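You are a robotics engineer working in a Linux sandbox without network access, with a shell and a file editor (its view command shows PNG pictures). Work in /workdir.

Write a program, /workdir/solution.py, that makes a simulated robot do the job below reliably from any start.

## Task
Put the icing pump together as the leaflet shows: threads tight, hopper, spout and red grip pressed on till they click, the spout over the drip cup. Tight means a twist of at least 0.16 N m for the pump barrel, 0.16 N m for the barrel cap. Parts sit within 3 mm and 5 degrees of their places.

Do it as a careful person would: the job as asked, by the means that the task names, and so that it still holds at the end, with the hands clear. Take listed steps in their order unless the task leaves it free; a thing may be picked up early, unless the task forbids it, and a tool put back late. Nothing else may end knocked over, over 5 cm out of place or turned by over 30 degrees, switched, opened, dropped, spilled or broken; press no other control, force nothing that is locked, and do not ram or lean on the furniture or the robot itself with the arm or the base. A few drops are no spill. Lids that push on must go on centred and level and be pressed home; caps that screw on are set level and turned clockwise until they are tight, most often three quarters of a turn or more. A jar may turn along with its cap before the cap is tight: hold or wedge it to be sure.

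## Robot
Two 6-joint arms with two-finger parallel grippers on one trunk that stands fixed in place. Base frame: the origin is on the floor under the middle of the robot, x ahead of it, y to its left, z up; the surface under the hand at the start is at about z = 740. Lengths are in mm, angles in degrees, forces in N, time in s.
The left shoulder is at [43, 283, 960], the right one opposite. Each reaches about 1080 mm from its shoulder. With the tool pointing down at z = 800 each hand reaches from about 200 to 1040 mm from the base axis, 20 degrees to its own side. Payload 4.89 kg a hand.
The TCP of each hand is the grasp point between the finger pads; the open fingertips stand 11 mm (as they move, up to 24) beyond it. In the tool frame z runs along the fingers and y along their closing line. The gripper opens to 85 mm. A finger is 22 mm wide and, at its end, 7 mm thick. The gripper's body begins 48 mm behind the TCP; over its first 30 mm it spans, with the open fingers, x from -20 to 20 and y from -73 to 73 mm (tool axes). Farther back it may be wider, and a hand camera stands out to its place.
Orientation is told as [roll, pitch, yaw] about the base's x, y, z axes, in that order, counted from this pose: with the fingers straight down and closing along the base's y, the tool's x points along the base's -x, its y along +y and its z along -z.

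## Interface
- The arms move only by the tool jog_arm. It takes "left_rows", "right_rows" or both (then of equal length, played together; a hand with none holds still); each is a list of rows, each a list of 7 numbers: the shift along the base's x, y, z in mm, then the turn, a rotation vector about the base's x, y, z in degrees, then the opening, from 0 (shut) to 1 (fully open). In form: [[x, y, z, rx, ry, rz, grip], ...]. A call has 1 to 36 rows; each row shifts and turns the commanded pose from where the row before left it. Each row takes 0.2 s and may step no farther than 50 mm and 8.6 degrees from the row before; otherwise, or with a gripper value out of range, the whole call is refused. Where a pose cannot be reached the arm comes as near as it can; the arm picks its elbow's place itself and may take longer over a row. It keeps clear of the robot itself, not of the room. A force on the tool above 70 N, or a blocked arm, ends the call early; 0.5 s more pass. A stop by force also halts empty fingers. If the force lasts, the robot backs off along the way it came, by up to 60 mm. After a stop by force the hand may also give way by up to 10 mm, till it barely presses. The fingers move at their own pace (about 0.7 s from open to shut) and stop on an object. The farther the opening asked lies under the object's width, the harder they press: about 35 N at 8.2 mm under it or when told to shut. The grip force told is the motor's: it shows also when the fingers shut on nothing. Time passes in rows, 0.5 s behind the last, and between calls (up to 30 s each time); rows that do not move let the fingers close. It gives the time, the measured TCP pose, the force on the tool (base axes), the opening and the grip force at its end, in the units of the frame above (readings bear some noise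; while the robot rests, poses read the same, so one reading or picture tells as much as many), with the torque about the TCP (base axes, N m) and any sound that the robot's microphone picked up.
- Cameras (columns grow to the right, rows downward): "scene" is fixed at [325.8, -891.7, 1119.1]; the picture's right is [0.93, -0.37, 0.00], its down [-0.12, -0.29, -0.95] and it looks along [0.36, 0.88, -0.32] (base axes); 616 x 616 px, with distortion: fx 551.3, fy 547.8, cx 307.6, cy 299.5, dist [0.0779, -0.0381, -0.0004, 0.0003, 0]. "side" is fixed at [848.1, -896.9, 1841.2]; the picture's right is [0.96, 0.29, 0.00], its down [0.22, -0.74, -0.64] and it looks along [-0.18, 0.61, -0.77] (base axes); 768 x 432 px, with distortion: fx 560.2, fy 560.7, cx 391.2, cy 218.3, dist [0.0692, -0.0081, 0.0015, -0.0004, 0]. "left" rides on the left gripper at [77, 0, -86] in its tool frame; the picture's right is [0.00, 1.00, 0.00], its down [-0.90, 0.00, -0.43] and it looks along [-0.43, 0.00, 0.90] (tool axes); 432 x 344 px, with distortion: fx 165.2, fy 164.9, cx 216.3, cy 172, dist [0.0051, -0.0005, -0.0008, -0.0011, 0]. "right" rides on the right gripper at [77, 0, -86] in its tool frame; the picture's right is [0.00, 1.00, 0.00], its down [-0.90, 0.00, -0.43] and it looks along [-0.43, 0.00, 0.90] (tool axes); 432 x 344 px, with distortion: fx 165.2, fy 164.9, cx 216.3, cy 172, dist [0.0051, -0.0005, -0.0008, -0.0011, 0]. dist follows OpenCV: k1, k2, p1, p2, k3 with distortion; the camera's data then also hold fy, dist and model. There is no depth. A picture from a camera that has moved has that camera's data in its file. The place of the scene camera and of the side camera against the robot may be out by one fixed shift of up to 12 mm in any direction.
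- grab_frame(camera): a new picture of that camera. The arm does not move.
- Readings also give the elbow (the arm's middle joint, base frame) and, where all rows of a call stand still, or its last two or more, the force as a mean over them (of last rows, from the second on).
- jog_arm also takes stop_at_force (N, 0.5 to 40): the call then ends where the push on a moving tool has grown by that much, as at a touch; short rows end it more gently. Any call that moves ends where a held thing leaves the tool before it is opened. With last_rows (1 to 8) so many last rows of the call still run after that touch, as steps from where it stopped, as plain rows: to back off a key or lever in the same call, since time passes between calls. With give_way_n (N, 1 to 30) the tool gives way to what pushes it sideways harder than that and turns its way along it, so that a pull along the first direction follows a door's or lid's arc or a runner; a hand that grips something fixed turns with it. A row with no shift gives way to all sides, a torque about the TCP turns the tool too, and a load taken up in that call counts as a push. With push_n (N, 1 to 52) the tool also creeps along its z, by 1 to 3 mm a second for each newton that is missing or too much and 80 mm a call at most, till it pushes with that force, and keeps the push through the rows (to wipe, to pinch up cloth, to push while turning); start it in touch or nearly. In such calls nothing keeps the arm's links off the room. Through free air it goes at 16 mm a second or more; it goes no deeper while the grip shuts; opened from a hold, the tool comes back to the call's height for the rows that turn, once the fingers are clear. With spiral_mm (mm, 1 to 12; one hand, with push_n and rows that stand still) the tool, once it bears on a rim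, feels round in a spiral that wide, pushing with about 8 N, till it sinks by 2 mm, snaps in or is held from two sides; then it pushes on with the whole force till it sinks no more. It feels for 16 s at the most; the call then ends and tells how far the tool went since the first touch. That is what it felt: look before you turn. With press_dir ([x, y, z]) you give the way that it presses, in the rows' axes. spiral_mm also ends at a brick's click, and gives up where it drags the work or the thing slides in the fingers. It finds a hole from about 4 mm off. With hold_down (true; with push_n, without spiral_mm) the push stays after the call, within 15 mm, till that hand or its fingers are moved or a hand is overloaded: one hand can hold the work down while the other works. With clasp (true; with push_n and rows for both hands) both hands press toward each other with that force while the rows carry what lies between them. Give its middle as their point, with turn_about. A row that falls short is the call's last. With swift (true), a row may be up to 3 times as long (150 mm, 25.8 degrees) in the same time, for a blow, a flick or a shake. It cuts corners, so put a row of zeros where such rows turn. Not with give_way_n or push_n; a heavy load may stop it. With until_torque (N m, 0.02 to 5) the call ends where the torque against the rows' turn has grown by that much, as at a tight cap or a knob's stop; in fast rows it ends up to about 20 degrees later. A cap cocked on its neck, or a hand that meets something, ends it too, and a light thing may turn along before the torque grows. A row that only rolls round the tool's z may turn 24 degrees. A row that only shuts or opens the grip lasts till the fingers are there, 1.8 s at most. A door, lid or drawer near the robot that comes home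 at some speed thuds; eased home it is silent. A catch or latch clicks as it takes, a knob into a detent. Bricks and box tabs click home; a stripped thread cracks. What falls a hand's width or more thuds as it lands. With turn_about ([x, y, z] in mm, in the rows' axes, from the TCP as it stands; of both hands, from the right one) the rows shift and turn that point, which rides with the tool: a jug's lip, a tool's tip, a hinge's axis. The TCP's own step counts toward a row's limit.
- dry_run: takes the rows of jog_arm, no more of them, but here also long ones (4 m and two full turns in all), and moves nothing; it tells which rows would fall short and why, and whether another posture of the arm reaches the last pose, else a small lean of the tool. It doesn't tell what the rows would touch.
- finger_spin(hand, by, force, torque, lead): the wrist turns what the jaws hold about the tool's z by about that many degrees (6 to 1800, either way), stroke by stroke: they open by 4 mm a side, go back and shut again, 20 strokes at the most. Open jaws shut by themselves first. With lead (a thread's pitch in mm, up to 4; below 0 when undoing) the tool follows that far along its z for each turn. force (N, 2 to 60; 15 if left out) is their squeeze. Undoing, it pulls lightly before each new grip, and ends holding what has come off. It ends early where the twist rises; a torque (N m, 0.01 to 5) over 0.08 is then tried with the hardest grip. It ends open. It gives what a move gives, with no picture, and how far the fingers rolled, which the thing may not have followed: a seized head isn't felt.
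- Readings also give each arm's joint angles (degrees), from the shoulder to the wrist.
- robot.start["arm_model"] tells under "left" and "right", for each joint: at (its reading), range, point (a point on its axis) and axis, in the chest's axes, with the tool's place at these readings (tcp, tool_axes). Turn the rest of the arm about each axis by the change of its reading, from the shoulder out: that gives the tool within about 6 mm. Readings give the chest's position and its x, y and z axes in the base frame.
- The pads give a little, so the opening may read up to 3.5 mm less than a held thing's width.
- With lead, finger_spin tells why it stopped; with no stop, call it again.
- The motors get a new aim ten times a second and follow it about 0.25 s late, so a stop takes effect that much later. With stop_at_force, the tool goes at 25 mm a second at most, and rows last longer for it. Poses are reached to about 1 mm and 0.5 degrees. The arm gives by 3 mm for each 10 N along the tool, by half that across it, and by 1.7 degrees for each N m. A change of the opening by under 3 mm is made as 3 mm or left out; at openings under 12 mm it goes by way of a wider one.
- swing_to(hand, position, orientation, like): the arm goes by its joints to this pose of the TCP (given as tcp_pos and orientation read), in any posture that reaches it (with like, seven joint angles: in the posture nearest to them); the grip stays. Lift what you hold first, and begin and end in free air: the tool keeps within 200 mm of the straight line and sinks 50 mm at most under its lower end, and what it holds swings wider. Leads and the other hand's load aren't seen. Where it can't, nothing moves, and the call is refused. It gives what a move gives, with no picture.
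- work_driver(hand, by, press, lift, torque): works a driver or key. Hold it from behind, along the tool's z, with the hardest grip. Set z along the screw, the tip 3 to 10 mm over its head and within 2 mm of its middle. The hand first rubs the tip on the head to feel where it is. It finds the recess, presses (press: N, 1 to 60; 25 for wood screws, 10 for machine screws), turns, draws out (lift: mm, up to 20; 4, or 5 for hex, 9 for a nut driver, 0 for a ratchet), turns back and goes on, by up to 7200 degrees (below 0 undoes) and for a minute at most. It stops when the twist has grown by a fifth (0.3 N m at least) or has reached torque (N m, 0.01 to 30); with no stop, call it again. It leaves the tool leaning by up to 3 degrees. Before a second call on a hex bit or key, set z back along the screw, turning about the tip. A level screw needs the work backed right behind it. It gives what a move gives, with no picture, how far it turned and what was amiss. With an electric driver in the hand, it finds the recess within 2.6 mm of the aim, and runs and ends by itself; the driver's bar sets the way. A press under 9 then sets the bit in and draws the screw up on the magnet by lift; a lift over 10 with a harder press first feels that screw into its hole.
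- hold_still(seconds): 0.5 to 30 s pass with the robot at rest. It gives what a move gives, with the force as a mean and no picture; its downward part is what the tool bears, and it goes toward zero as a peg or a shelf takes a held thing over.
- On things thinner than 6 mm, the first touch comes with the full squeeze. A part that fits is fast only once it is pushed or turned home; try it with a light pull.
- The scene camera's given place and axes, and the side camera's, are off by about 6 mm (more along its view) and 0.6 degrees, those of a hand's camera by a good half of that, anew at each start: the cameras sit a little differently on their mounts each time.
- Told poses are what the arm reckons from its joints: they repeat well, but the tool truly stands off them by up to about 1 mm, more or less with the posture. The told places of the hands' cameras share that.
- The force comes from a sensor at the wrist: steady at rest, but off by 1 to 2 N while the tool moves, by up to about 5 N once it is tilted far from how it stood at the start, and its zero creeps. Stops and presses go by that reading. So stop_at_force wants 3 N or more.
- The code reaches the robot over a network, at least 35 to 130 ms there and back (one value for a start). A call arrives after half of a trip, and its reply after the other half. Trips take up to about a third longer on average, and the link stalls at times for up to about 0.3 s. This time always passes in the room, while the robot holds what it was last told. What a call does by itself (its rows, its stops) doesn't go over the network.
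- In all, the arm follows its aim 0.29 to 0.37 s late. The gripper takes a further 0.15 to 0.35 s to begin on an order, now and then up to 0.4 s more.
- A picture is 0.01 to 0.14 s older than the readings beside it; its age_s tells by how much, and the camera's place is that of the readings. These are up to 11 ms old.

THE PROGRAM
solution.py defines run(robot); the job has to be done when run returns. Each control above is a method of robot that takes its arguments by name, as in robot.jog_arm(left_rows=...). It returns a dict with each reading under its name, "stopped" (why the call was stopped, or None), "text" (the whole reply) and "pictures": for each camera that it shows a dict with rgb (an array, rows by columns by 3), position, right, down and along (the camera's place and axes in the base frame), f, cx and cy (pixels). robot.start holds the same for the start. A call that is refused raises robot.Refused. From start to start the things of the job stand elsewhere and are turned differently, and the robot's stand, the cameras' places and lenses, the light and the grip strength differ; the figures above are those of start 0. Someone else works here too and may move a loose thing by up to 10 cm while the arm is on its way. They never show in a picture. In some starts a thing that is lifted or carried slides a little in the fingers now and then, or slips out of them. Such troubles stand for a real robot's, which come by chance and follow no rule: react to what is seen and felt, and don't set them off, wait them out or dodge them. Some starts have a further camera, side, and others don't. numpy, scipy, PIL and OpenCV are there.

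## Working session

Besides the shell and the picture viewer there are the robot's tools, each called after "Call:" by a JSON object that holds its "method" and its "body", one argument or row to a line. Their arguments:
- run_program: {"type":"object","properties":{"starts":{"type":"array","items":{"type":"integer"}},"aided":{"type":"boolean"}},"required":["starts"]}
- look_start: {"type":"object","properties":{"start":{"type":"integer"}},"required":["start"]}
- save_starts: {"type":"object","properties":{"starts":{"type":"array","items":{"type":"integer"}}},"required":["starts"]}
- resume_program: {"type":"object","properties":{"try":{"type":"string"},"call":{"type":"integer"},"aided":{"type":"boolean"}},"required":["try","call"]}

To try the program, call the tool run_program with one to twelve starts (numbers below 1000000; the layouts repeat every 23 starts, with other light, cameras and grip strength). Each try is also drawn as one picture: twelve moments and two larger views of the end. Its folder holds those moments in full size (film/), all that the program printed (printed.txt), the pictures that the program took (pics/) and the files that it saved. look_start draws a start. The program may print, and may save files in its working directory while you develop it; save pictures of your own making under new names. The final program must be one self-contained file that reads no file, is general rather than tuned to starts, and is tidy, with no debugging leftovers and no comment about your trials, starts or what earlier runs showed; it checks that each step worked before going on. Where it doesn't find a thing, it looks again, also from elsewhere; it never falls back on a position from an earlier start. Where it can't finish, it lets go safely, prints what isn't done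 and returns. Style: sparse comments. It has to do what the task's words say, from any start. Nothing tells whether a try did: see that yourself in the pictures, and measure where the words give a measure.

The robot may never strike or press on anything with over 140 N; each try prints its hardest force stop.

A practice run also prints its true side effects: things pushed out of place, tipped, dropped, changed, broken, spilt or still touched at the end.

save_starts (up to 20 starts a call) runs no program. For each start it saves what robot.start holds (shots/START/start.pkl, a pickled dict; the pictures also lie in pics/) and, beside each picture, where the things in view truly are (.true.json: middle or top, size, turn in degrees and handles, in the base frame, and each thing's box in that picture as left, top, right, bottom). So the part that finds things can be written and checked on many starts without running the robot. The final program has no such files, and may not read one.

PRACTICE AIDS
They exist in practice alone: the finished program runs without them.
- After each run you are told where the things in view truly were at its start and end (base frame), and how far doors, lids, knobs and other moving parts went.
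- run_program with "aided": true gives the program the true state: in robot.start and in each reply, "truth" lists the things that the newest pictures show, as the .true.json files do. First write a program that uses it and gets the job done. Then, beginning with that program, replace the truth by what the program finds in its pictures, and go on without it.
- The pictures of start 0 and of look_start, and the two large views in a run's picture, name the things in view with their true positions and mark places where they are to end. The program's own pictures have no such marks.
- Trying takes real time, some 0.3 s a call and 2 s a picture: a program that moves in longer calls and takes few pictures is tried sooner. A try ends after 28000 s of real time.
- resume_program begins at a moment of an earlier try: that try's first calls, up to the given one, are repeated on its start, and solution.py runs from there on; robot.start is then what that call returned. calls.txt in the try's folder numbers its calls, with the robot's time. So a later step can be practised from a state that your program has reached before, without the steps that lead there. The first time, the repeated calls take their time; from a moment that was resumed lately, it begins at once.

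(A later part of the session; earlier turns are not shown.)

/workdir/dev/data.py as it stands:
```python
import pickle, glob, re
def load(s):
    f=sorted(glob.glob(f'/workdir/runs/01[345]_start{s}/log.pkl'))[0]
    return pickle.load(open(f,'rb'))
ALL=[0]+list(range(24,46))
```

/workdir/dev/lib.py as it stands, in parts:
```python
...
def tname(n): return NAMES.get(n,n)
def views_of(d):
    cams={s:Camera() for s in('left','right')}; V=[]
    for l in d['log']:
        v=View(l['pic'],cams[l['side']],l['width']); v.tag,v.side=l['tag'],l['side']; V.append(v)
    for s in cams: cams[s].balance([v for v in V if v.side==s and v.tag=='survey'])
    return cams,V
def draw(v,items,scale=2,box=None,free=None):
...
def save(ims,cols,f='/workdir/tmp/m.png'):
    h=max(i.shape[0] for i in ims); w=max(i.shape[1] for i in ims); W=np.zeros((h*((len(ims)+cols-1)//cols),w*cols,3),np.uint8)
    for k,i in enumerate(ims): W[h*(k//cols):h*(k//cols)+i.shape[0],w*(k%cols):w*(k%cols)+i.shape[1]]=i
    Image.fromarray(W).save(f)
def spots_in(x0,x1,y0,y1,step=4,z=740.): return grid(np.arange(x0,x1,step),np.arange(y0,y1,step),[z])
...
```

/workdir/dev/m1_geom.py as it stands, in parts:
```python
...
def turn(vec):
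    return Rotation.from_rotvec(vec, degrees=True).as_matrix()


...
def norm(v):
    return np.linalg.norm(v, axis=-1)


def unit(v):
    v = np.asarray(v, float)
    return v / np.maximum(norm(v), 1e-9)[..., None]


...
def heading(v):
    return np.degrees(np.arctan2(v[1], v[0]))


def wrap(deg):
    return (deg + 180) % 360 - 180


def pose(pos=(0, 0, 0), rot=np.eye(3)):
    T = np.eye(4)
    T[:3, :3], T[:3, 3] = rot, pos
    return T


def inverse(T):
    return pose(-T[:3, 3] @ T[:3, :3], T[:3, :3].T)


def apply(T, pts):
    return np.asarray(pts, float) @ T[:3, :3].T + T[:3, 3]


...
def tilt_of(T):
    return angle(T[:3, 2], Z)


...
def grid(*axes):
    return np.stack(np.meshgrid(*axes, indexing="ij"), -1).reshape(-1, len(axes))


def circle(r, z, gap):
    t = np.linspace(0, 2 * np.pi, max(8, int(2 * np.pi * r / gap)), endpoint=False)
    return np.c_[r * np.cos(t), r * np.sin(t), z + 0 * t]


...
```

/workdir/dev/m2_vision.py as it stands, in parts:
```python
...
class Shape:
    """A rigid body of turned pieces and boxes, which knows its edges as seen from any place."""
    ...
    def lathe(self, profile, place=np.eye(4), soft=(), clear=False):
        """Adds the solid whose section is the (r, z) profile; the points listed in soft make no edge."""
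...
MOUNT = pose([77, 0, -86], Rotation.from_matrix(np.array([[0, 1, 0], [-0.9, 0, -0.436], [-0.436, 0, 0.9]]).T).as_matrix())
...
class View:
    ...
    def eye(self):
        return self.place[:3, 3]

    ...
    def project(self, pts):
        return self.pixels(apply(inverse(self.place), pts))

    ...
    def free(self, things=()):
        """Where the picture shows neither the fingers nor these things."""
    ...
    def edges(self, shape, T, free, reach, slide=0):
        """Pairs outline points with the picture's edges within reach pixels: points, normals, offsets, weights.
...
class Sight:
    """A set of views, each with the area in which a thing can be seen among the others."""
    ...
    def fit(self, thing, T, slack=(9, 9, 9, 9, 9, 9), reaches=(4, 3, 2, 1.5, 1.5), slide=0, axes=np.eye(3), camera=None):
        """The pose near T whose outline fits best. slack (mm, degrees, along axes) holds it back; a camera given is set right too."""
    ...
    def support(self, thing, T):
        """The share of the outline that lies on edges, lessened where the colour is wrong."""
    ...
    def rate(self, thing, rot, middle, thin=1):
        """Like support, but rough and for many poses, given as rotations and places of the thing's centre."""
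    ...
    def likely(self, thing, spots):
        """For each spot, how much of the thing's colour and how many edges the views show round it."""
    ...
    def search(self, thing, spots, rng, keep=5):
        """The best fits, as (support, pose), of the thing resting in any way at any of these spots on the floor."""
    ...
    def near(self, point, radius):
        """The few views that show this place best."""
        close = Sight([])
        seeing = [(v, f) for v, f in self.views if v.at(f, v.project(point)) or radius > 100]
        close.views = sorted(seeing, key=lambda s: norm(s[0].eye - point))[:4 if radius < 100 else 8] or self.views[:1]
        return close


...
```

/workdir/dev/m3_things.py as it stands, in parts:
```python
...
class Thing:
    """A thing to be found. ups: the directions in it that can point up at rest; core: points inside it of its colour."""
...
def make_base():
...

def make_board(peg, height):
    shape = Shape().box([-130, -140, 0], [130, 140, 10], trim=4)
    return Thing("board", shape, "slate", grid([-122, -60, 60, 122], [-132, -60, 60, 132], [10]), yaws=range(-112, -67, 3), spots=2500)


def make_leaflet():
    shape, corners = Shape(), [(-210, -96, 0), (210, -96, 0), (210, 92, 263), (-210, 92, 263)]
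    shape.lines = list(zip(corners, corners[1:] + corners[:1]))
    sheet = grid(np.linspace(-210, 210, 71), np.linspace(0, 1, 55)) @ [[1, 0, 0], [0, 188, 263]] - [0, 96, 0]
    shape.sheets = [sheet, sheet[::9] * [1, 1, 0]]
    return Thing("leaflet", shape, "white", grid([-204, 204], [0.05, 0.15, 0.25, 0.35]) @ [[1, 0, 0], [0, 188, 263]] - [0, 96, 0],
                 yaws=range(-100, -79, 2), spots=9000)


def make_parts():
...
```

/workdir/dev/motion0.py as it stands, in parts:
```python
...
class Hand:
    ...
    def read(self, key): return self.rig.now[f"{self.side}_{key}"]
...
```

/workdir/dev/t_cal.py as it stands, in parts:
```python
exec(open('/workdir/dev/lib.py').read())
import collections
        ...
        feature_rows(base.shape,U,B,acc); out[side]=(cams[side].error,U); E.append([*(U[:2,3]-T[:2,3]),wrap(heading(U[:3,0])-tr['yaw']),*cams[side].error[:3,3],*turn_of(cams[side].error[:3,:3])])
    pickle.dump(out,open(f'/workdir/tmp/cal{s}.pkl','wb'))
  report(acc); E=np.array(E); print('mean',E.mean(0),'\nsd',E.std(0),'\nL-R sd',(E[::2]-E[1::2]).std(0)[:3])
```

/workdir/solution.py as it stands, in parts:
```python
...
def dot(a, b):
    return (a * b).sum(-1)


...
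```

View /workdir/tmp/m.png

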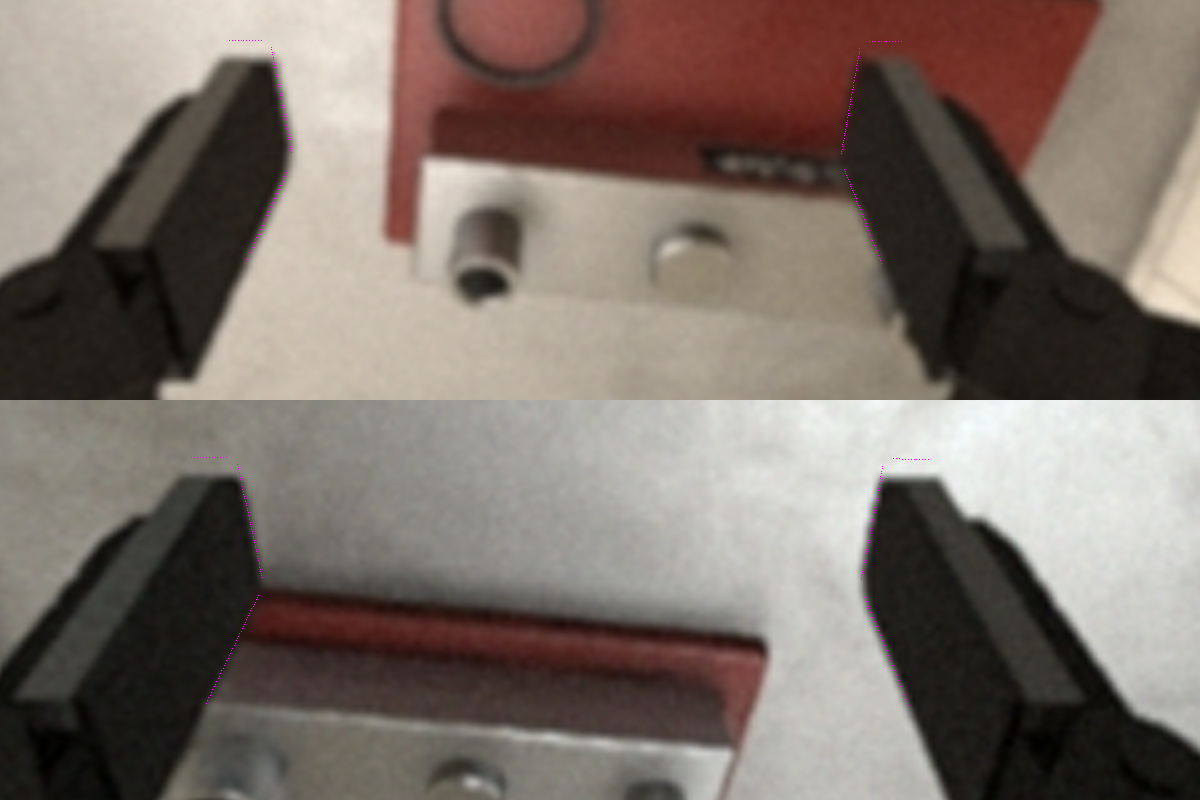

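```bash
cd /workdir; sed -i 's/^MOUNT = .*/MOUNT = pose([76.8, 0, -85.8], turn(Y * -25.49) @ turn(Z * 90))/' dev/m2_vision.py; cat > dev/t_fing.py <<'E'
exec(open('/workdir/dev/lib.py').read())
print(MOUNT[:3,:3].round(4).tolist())
def fing(y0,z,h1,h2):
    sh=Shape()
    for s in(-1,1): sh.lines+=[((h1,s*(y0+1),z),(h1,s*(y0+6),z)),((h1-2,s*y0,z),(2-h2,s*y0,z)),((-h2,s*y0,z-2),(-h2,s*y0,z-20))]
    sh.sheets=[np.array(sh.lines).reshape(-1,3)]; return Thing('f',sh,'black',[(0,0,0)])
SS=[]
for s in ALL:
    d=load(s); d['log']=[l for l in d['log'] if l['tag']=='survey']; cams,V=views_of(d); c=pickle.load(open(f'/workdir/tmp/cal{s}.pkl','rb'))
    for side in cams:
        cams[side].error=c[side][0]; W=[v for v in V if v.side==side][::2]
        for v in W: v.told=MOUNT; del v.rgb
        S=Sight([]); S.views=[(v,np.ones((344,432),bool)) for v in W]; SS.append(S)
g=np.array([42.55,8.5,10.5,11.])
for it in range(4):
    th=fing(*g); res=[]
    for S in SS:
        for v,f in S.views:
            pts,n,off,w=v.edges(th.shape,np.eye(4),f,3); k=np.where(abs(pts[:,0]-g[2])<1e-6,0,np.where(abs(pts[:,2]-g[1])<1e-6,1,2))
            J=[]
            for e in (Z,X*(k==0)[:,None],-X*(k==2)[:,None]): J.append(dot(v.project(pts+0.01*e)-v.project(pts),n)*100)
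            res.append(np.c_[np.array(J).T,off,w])
    a=np.vstack(res); x=np.linalg.lstsq(a[:,:3]*a[:,4:],a[:,3]*a[:,4],rcond=None)[0]; g[1:]+=x
print(g); th=fing(*g)
R=np.array([S.fit(th,np.eye(4),(9,9,9,.01,.01,.01),(3,2,1.5,1.5))[:3,3] for S in SS]); ray=unit([-77,0,95]); R=np.c_[R,R@ray,R@np.cross(ray,Y)]
print('mean',R.mean(0),'sd',R.std(0),'max',abs(R).max(0))
E
python dev/t_fing.py
```

```text
[[0.0, -0.9027, -0.4304], [1.0, 0.0, 0.0], [0.0, -0.4304, 0.9027]]
[42.55 10.33  8.68 10.38]
mean [ 0.01  0.12 -0.05 -0.04  0.02] sd [0.38 0.21 0.73 0.75 0.34] max [1.63 0.67 3.06 3.4  0.95]
```

```bash
cd /workdir; sed -i 's/yaws=range(-112, -67, 3), spots=2500/yaws=range(-180, 0, 4), spots=1200/' dev/m3_things.py; cat > dev/t_fix.py <<'E'
exec(open('/workdir/dev/lib.py').read())
base=make_base(); board=make_board(0,0); leaf=make_leaflet(); rng=np.random.default_rng(0)
for s in map(int,sys.argv[1:]):
    d=load(s); cams,V=views_of(d); c=pickle.load(open(f'/workdir/tmp/cal{s}.pkl','rb')); t0=time.process_time(); tr=d['truth']
    for k in cams: cams[k].error=c[k][0]
    base.pose=c['right'][1]
    S=Sight([v for v in V if v.tag in('survey','base')],[base]); line=str(s); out={}
    for n,ys in (('barrel board',(-550,0)),('hopper board',(100,600))):
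        f=S.search(board,spots_in(520,900,*ys,7),rng,keep=2); T=f[0][1]; out[n]=T
        line+=f" | {f[0][0]:.2f} {T[:3,3]-[*tr[n]['centre'][:2],740]} {wrap(heading(T[:3,0])-tr[n]['yaw']):.1f} {tilt_of(T):.1f}"
    f=S.search(leaf,spots_in(880,1100,-200,250,6),rng,keep=2); T=f[0][1]; out['leaflet']=T; t=tr.get('pump leaflet',dict(centre=[0,0,0],yaw=0))
    line+=f" | {f[0][0]:.2f} {T[:3,3]-[*t['centre'][:2],740]} {wrap(heading(T[:3,0])-t['yaw']):.1f} {tilt_of(T):.1f} t {time.process_time()-t0:.0f}"
    print(line,flush=True); pickle.dump(out,open(f'/workdir/tmp/fix{s}.pkl','wb'))
E
python dev/t_fix.py 27 28 33 & python dev/t_fix.py 35 36 42; wait
```

```text
27 | 0.70 [ 0.49  0.36 -2.37] 0.0 0.3 | 0.68 [ 0.01  0.06 -2.19] 0.0 0.5 | 0.75 [ 0.86 -5.15  5.64] 0.5 4.2 t 7
35 | 0.68 [-0.38  0.39 -1.64] -0.2 0.6 | 0.68 [ 0.27  1.15 -1.99] -0.0 0.2 | 0.63 [-1.14 -4.22  1.38] -0.2 1.4 t 7
36 | 0.73 [-0.38  0.32 -2.37] -0.1 0.4 | 0.77 [-0.5   0.37 -2.57] 0.2 0.4 | 0.73 [-1.17 -7.92  5.45] -0.1 0.5 t 6
28 | 0.70 [ 1.4  -0.35 -1.71] -0.0 0.3 | 0.69 [-0.14  0.46 -1.62] 0.1 0.4 | 0.69 [-0.01  1.25  6.36] 0.3 1.8 t 6
42 | 0.72 [-0.02 -0.28 -2.68] -0.5 0.3 | 0.66 [ 0.02 -0.79 -2.27] 0.2 0.3 | 0.89 [-1.3  -1.26 15.28] -0.1 6.3 t 6
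33 | 0.71 [ 1.12  0.47 -1.76] 0.0 0.7 | 0.66 [ 0.53 -0.51 -2.16] 0.3 0.3 | 0.89 [-0.97 -0.12 14.3 ] -0.4 5.3 t 6
```

```bash
cd /workdir; cat > dev/t_show2.py <<'E'
exec(open('/workdir/dev/lib.py').read())
leaf=make_leaflet(); ims=[]
s=33; d=load(s); cams,V=views_of(d); c=pickle.load(open(f'/workdir/tmp/cal{s}.pkl','rb')); F=pickle.load(open(f'/workdir/tmp/fix{s}.pkl','rb'))
for k in cams: cams[k].error=c[k][0]
t=d['truth']['pump leaflet']; T=pose([*t['centre'][:2],740],turn(Z*t['yaw']))
S=[v for v in V if v.tag=='survey']
for i in (6,7,14): ims.append(draw(S[i],[(leaf.shape,T)],1))
for n,z in(('barrel board',772),('hopper board',762)):
    t=d['truth'][n]; T=pose([*F[n][:2,3],z],turn(Z*t['yaw'])); P=apply(T,grid(np.arange(-172,172),np.arange(-172,172),[0])); acc=0; w=0
    for v in S:
        uv=v.project(P); ok=v.at(v.free(),uv)&(norm(P-v.eye)<300); acc=acc+v.at(v.rgb,uv)*ok[:,None]; w=w+ok
    im=np.uint8((acc/np.maximum(w,1)[:,None]).reshape(344,344,3)*255); im[22::50,22::5]=255; im[22::5,22::50]=255; ims.append(im)
save(ims,3)
E
python dev/t_show2.py
```

```text
(no output)
```

View /workdir/tmp/m.png

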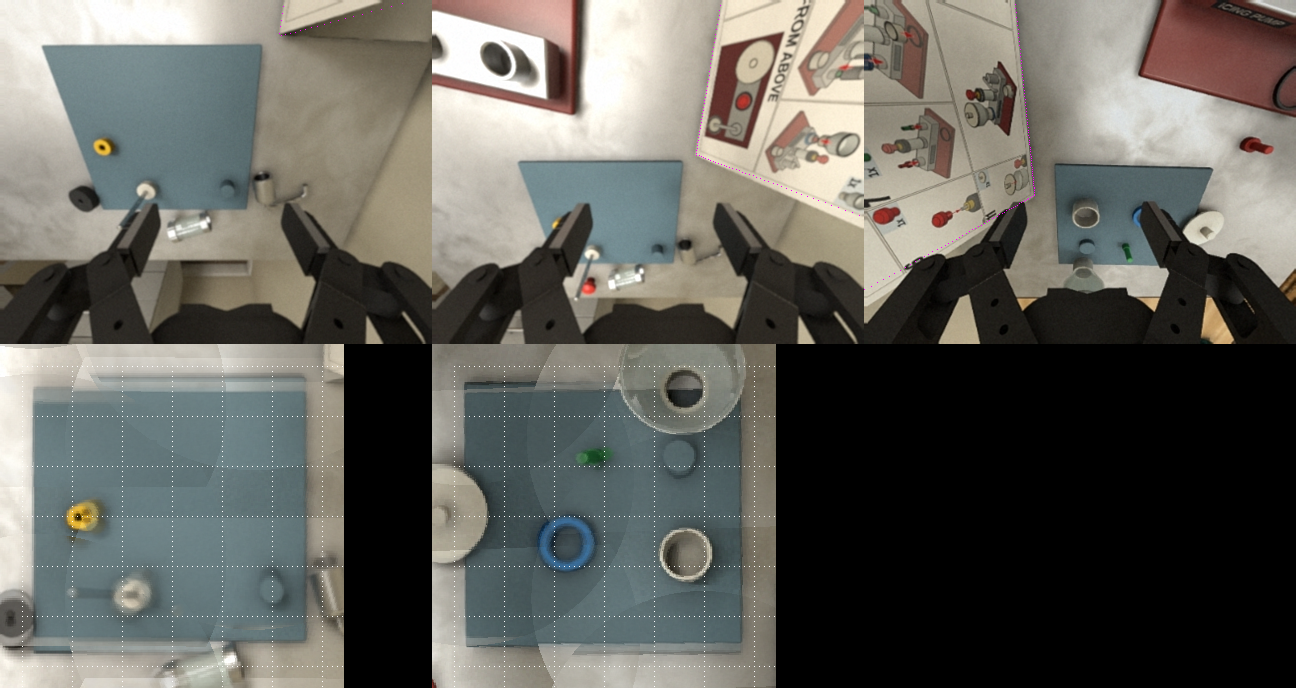

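```bash
cd /workdir; cat > dev/t_show2.py <<'E'
exec(open('/workdir/dev/lib.py').read())
ims=[[],[]]
for s in (0,24,26,30,31,36,42,44):
  d=load(s); cams,V=views_of(d); c=pickle.load(open(f'/workdir/tmp/cal{s}.pkl','rb'))
  for k in cams: cams[k].error=c[k][0]
  S=[v for v in V if v.tag=='survey']
  for k,(n,z) in enumerate((('barrel board',772),('hopper board',762))):
    t=d['truth'][n]; T=pose([*t['centre'][:2],z],turn(Z*t['yaw'])); P=apply(T,grid(np.arange(-150,150,2),np.arange(-150,150,2),[0])); acc=0; w=0
    for v in S:
        uv=v.project(P); ok=v.at(v.free(),uv)&(norm(P-v.eye)<300); acc=acc+v.at(v.rgb,uv)*ok[:,None]; w=w+ok
    im=np.uint8((acc/np.maximum(w,1)[:,None]).reshape(150,150,3)*255); cv2.circle(im,[(125,111),(112,46)][k],11,(255,0,255)); ims[k].append(im)
save(ims[0]+ims[1],8)
E
python dev/t_show2.py
```

```text
(no output)
```

View /workdir/tmp/m.png

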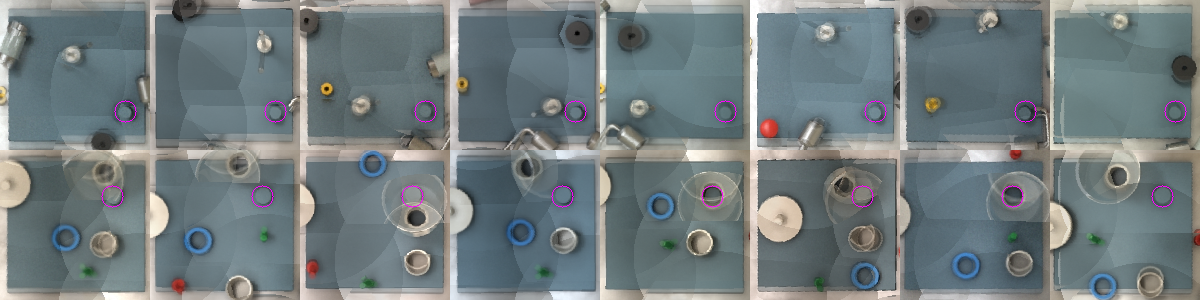

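```bash
cd /workdir; python - <<'E'
s=open('dev/m3_things.py').read()
a=s.index('def make_board'); b=s.index('def make_leaflet')
s=s[:a]+'''def make_board(name, peg, r, top):
    shape = Shape().box([-129.2, -139.2, 0.5], [129.2, 139.2, 10], trim=4)
    shape.lathe([(0, 10), (r, 10), (r, top), (0, top)], pose([*peg, 0]))
    core = grid([-122, -60, 60, 122], [-132, -60, 60, 132], [10])
    return Thing(name, shape, "slate", core, yaws=range(-134, -44, 4), spots=1500)


'''+s[b:]
open('dev/m3_things.py','w').write(s)
s=open('dev/t_fix.py').read()
s=s.replace("board=make_board(0,0)","boards={'barrel board':make_board('b',(72,100),12.5,32),'hopper board':make_board('h',(-58,75),16.5,22)}")
s=s.replace("f=S.search(board,spots_in(520,900,*ys,7),rng,keep=2); T=f[0][1];","f=S.search(boards[n],spots_in(520,900,*ys,7),rng,keep=2); T=f[0][1]; T=S.fit(boards[n],pose([*T[:2,3],740],turn(Z*heading(T[:3,0]))),(9,9,.01,.01,.01,5));")
s=s.replace("T=f[0][1]; out['leaflet']","T=f[0][1]; T=S.fit(leaf,pose([*T[:2,3],740],turn(Z*heading(T[:3,0]))),(9,9,.01,.01,.01,5)); out['leaflet']")
s=s.replace(" {tilt_of(T):.1f}","").replace("T[:3,3]-[*tr[n]['centre'][:2],740]","(T[:2,3]-tr[n]['centre'][:2]).round()").replace("T[:3,3]-[*t['centre'][:2],740]","(T[:2,3]-t['centre'][:2]).round()")
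open('dev/t_fix.py','w').write(s)
E
python dev/t_fix.py 0 24 25 26 27 28 29 30 31 32 33 34 & python dev/t_fix.py 35 36 37 38 39 40 41 42 43 44 45; wait
```

```text
35 | 0.57 [-1.  1.] 0.1 | 0.58 [0. 1.] -0.1 | 0.63 [ 2. -6.] -0.2 t 6
0 | 0.58 [1. 0.] 0.0 | 0.61 [ 1. -1.] -0.2 | 0.63 [ 4. -3.] 0.4 t 7
36 | 0.68 [-1.  1.] -0.1 | 0.70 [-1. -1.] 0.1 | 0.73 [-1. -8.] -0.1 t 5
24 | 0.65 [-0.  0.] 0.1 | 0.51 [ 0. -1.] -0.2 | 0.78 [2. 4.] -0.1 t 6
37 | 0.60 [-1. -0.] -0.1 | 0.55 [-0. -0.] -0.1 | 0.72 [1. 1.] 0.0 t 5
25 | 0.65 [0. 1.] 0.1 | 0.64 [ 0. -1.] 0.0 | 0.71 [1. 1.] 0.4 t 5
38 | 0.71 [-1.  0.] -0.2 | 0.72 [-2.  1.] 0.0 | 0.69 [ 0. -1.] 0.2 t 5
26 | 0.64 [0. 3.] 0.4 | 0.60 [-0.  2.] -0.2 | 0.76 [ 3. -1.] 0.0 t 5
39 | 0.63 [0. 0.] 0.0 | 0.61 [1. 1.] -0.2 | 0.73 [ 2. -2.] 0.5 t 5
27 | 0.67 [-0.  1.] -0.0 | 0.63 [-0. -0.] -0.0 | 0.76 [1. 2.] -0.0 t 5
40 | 0.63 [1. 0.] -0.1 | 0.64 [-0. -1.] 0.2 | 0.76 [ 0. -3.] 0.1 t 6
28 | 0.59 [ 1. -0.] 0.1 | 0.64 [0. 0.] -0.0 | 0.69 [ 4. -1.] 0.6 t 6
41 | 0.69 [ 0. -0.] 0.1 | 0.69 [-0. -0.] 0.1 | 0.83 [3. 1.] 0.7 t 6
29 | 0.65 [-0. -0.] 0.0 | 0.66 [-1. -0.] 0.0 | 0.74 [2. 1.] 0.4 t 6
42 | 0.60 [-1.  0.] -0.3 | 0.60 [ 0. -1.] 0.1 | 0.89 [ 1. -5.] -0.1 t 5
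30 | 0.63 [1. 1.] 0.1 | 0.62 [1. 1.] 0.2 | 0.74 [ 1. -2.] 0.3 t 5
43 | 0.69 [-0.  1.] 0.0 | 0.61 [-0. -0.] -0.1 | 0.75 [ 1. -3.] -0.0 t 5
31 | 0.71 [0. 0.] -0.1 | 0.67 [-0. -1.] 0.0 | 0.70 [1. 0.] 0.0 t 6
44 | 0.72 [-0.  0.] -0.2 | 0.55 [-0.  0.] 0.1 | 0.76 [ 2. -4.] 0.1 t 6
32 | 0.66 [-0.  1.] 0.4 | 0.62 [ 1. -0.] 0.3 | 0.67 [1. 4.] 0.5 t 5
45 | 0.58 [-0.  0.] 0.1 | 0.65 [ 1. -0.] -0.5 | 0.74 [-1. -3.] -0.1 t 5
33 | 0.68 [1. 1.] 0.0 | 0.66 [ 0. -1.] 0.2 | 0.77 [1. 2.] -0.5 t 5
34 | 0.59 [0. 1.] 0.1 | 0.55 [0. 0.] -0.1 | 0.70 [ 2. -3.] -0.8 t 6
```

```bash
cd /workdir; cat > dev/t_parts.py <<'E'
exec(open('/workdir/dev/lib.py').read())
base=make_base(); boards={'barrel board':make_board('b',(72,100),12.5,32),'hopper board':make_board('h',(-58,75),16.5,22)}; leaf=make_leaflet(); rng=np.random.default_rng(0); parts=make_parts()
def setup(s):
    d=load(s); cams,V=views_of(d); c=pickle.load(open(f'/workdir/tmp/cal{s}.pkl','rb')); F=pickle.load(open(f'/workdir/tmp/fix{s}.pkl','rb'))
    for k in cams: cams[k].error=c[k][0]
    base.pose=c['right'][1]; leaf.pose=F['leaflet']
    for n in boards: boards[n].pose=F[n]
    return d,V
def floor(P):
    z=np.full(len(P),740.)
    for b in boards.values(): z[(abs(apply(inverse(b.pose),P)[:,:2])<[130,140]).all(1)]=750
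    return z
if __name__=='__main__':
  for s in map(int,sys.argv[1:]):
    d,V=setup(s); t0=time.process_time(); tr=d['truth']; spots=spots_in(440,1040,-680,640); spots[:,2]=floor(spots); known=[base,leaf]; line=str(s); out={}
    for n in ('ring','collar','outlet valve','grip','inlet valve','cap','lid','hopper','cup','piston','barrel','spout'):
        p=parts[n]; S=Sight([v for v in V if v.tag=='survey'],known); f=S.search(p,spots,rng); sup,T=f[0]; p.pose=T; known.append(p); t=tr[tname(n)]; out[n]=f
        e=norm(p.middle-t['centre']); de=tilt_of(T)-t['tilt']
        if n in('ring','collar'): de=min(tilt_of(T),180-tilt_of(T))-min(t['tilt'],180-t['tilt'])
        other=max([a for a,U in f if norm(apply(U,p.shape.centre)-p.middle)>15]+[0])
        line+=f" {n[:3]} {sup*100:.0f}/{other*100:.0f}"+(f" **e{e:.0f},{de:.0f}**" if e>4 or abs(de)>8 else "")
    print(line,f"t {time.process_time()-t0:.0f}",flush=True); pickle.dump(out,open(f'/workdir/tmp/parts{s}.pkl','wb'))
E
export OMP_NUM_THREADS=1 OPENBLAS_NUM_THREADS=1; python dev/t_parts.py 0 24 25 26 & python dev/t_parts.py 35 36 37 38; wait
```

```text
0 rin 79/23 col 61/0 out 44/0 gri 69/0 inl 53/27 cap 59/39 lid 48/0 hop 42/15 cup 70/60 pis 28/26 **e409,93** bar 42/27 spo 34/28 t 16
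35 rin 80/23 col 49/0 out 44/0 **e11,1** gri 58/0 **e1,19** inl 59/29 cap 59/37 lid 51/0 hop 42/19 cup 75/65 pis 29/29 **e160,90** bar 41/30 spo 41/32 t 16
24 rin 81/24 col 67/0 out 52/28 gri 68/0 inl 57/0 cap 74/0 lid 49/0 hop 48/20 cup 72/59 pis 32/25 **e202,90** bar 53/30 spo 47/36 t 15
36 rin 80/25 col 72/0 out 59/23 gri 67/0 **e4,18** inl 68/0 cap 68/35 lid 65/0 hop 57/27 cup 81/41 pis 30/29 **e233,90** bar 50/24 spo 56/41 t 15
25 rin 83/30 col 61/0 out 56/0 gri 66/0 **e1,22** inl 55/32 cap 66/39 lid 51/20 hop 46/35 cup 80/46 pis 29/28 **e416,104** bar 39/25 spo 42/37 t 15
37 rin 81/26 col 64/0 out 53/22 gri 68/0 inl 61/44 cap 66/23 lid 50/0 hop 50/17 cup 77/54 pis 31/21 **e221,91** bar 46/27 spo 36/34 **e451,-0** t 15
26 rin 81/22 col 69/0 out 56/0 gri 64/0 inl 68/32 cap 64/17 lid 47/26 hop 54/23 cup 84/39 pis 28/27 **e183,90** bar 44/23 spo 43/39 **e2,-9** t 15
38 rin 80/25 col 53/0 out 57/23 gri 67/0 inl 67/0 cap 67/20 lid 26/21 **e134,147** hop 24/23 **e189,2** cup 70/53 **e88,91** pis 25/25 **e362,105** bar 43/30 spo 45/34 t 15
```

```bash
cd /workdir; cat > dev/t_dbg.py <<'E'
exec(open('/workdir/dev/t_parts.py').read().split("if __name__")[0])
ims=[]
for a in sys.argv[1:]:
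    s,n=a.split(':'); s=int(s); d,V=setup(s); F=pickle.load(open(f'/workdir/tmp/parts{s}.pkl','rb')); p=parts[n]; t=d['truth'][tname(n)]; known=[base,leaf]
    for m in F:
        if m==n: break
        parts[m].pose=F[m][0][1]; known.append(parts[m])
    S=Sight([v for v in V if v.tag=='survey'],known); c=np.array(t['centre'],float); close=S.near(c,30)
    spots=spots_in(440,1040,-680,640); spots[:,2]=floor(spots); L=S.likely(p,spots+Z*min(p.shape.radius/2,20)); i=norm(spots[:,:2]-c[:2]).argmin()
    T=pose(c-p.shape.centre) if t['tilt']==0 else S.search(p,spots[norm(spots[:,:2]-c[:2])<10],rng)[0][1]
    U=close.fit(p,T)
    print(a,t['tilt'],'rank',(L>L[i]).sum(),'rate',S.rate(p,T[None,:3,:3],apply(T,p.shape.centre)[None]),'sup %.2f %.2f'%(close.support(p,T),close.support(p,U)),apply(U,p.shape.centre)-c,'found',[(round(float(q),2),(apply(W,p.shape.centre)-c).round().tolist(),int(tilt_of(W))) for q,W in F[n][:3]])
    ims+=[draw(v,[(p.shape,T)],3,box=260,free=f) for v,f in (close.views*4)[:4]]
save(ims,4 if len(ims)<17 else 8)
E
python dev/t_dbg.py 0:piston 38:lid "35:outlet valve" 37:spout; python dev/t_dbg.py 0:cup >/dev/null; python dev/t_dbg.py 0:cup 0:piston 38:lid "35:outlet valve" 37:spout 25:grip| sed -n '1p;$p'
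```

```text
0:piston 0 rank 22634 rate [0.49] sup 0.66 0.70 [ 0.59  0.57 -0.31] found [(0.28, [-140.0, -381.0, -55.0], 92), (0.26, [-92.0, 92.0, -51.0], 98), (0.23, [-62.0, 91.0, -49.0], 90)]
38:lid 2 rank 3014 rate [0.45] sup 0.48 0.48 [-0.58  0.22 -0.51] found [(0.26, [128.0, 36.0, 15.0], 148), (0.21, [128.0, 20.0, 19.0], 147), (0.2, [121.0, 24.0, 16.0], 152)]
35:outlet valve 0 rank 1 rate [0.36] sup 0.43 0.46 [ 0.06  0.48 -0.96] found [(0.44, [0.0, 0.0, -11.0], 0), (0.32, [-1.0, 5.0, -4.0], 22), (0.31, [0.0, 1.0, -1.0], 175)]
37:spout 90 rank 173 rate [0.33] sup 0.34 0.37 [ 1.74 -0.95 -2.99] found [(0.36, [-359.0, -270.0, 34.0], 89), (0.36, [-351.0, -267.0, 37.0], 76), (0.34, [2.0, -1.0, -4.0], 87)]
0:cup 0 rank 33 rate [0.55] sup 0.66 0.70 [-0.26 -0.35 -0.2 ] found [(0.7, [-0.0, -0.0, -0.0], 0), (0.6, [-0.0, -0.0, 4.0], 178), (0.6, [93.0, 111.0, -8.0], 92)]
25:grip 0 rank 0 rate [0.54] sup 0.59 0.69 [0.96 0.2  0.82] found [(0.66, [-0.0, 1.0, 0.0], 22), (0.6, [0.0, -1.0, 2.0], 22), (0.58, [1.0, 0.0, 3.0], 18)]
```

View /workdir/tmp/m.png

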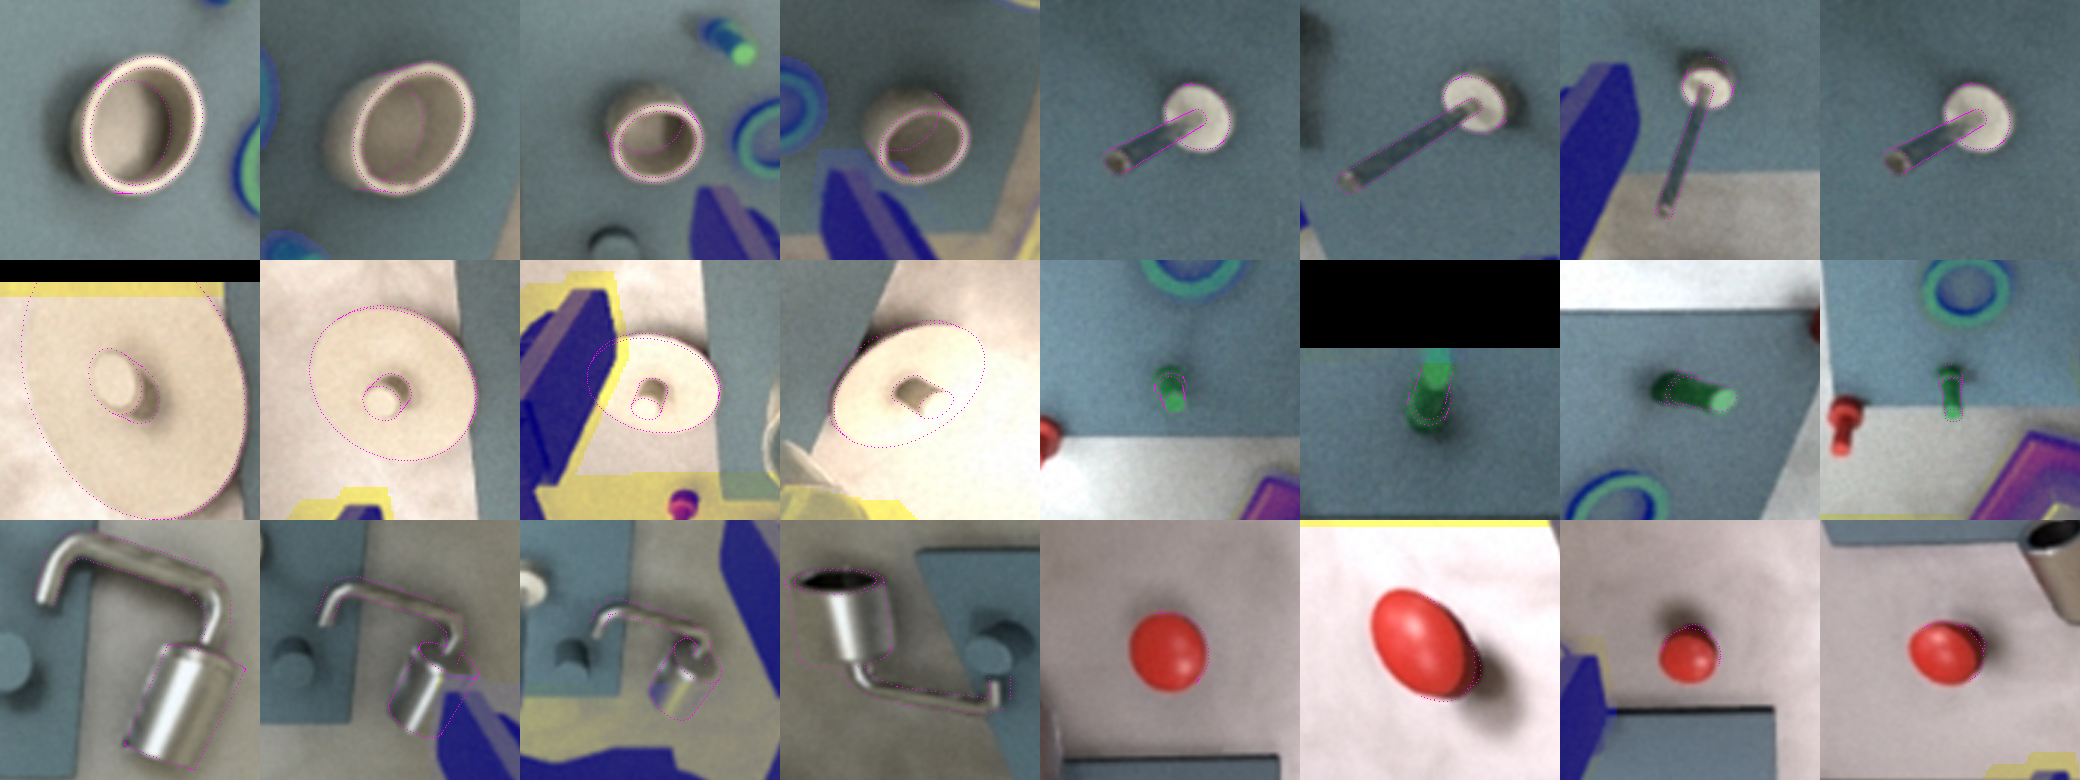

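```bash
cd /workdir; cat > dev/t_spout.py <<'E'
exec(open('/workdir/dev/t_parts.py').read().split("if __name__")[0])
ims=[]; p=parts['spout']
for s in (24,25,30,36,35,43):
    d,V=setup(s); t=d['truth']['spout']; c=np.array(t['centre'],float); W=[v for v in V if v.tag=='spout']
    S=Sight(W+[v for v in V if v.tag=='survey']).near(c,30); spots=spots_in(c[0]-8,c[0]+9,c[1]-8,c[1]+9); spots[:,2]=floor(spots)
    sup,T=S.search(p,spots,rng)[0]; print(s,round(sup,2),t['tilt'],tilt_of(T).round(),apply(T,p.shape.centre)-c,T[2,:3])
    v=min((v for v,f in S.views),key=lambda v:norm(v.eye-c)/abs(unit(v.eye-c)@T[:3,0])**2)
    P=grid([0],np.arange(-95,25,.25),np.arange(-5,85,.25)); uv=v.project(apply(T,P)).reshape(480,360,2)
    im=np.uint8(cv2.remap(v.rgb,np.float32(uv),None,cv2.INTER_CUBIC).clip(0,1)*255).transpose(1,0,2).copy(); im[20::40,20::8]=(255,0,255); im[20::8,20::40]=(255,0,255); ims.append(im[::-1])
save(ims,3)
E
python dev/t_spout.py
```

```text
24 0.47 90 88.0 [ 0.89 -1.83  1.98] [ 1.   -0.07  0.03]
25 0.31 114 93.0 [-0.38  3.03 -6.32] [ 0.99  0.16 -0.05]
30 0.41 87 87.0 [ 1.3   0.32 -0.63] [0.94 0.32 0.05]
36 0.55 92 91.0 [-0.86  0.37 -0.36] [ 0.95  0.31 -0.02]
35 0.38 75 79.0 [ 0.35  0.11 -5.73] [0.94 0.3  0.19]
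43 0.44 110 104.0 [ 0.35 -0.76 -0.11] [ 0.97  0.09 -0.24]
```

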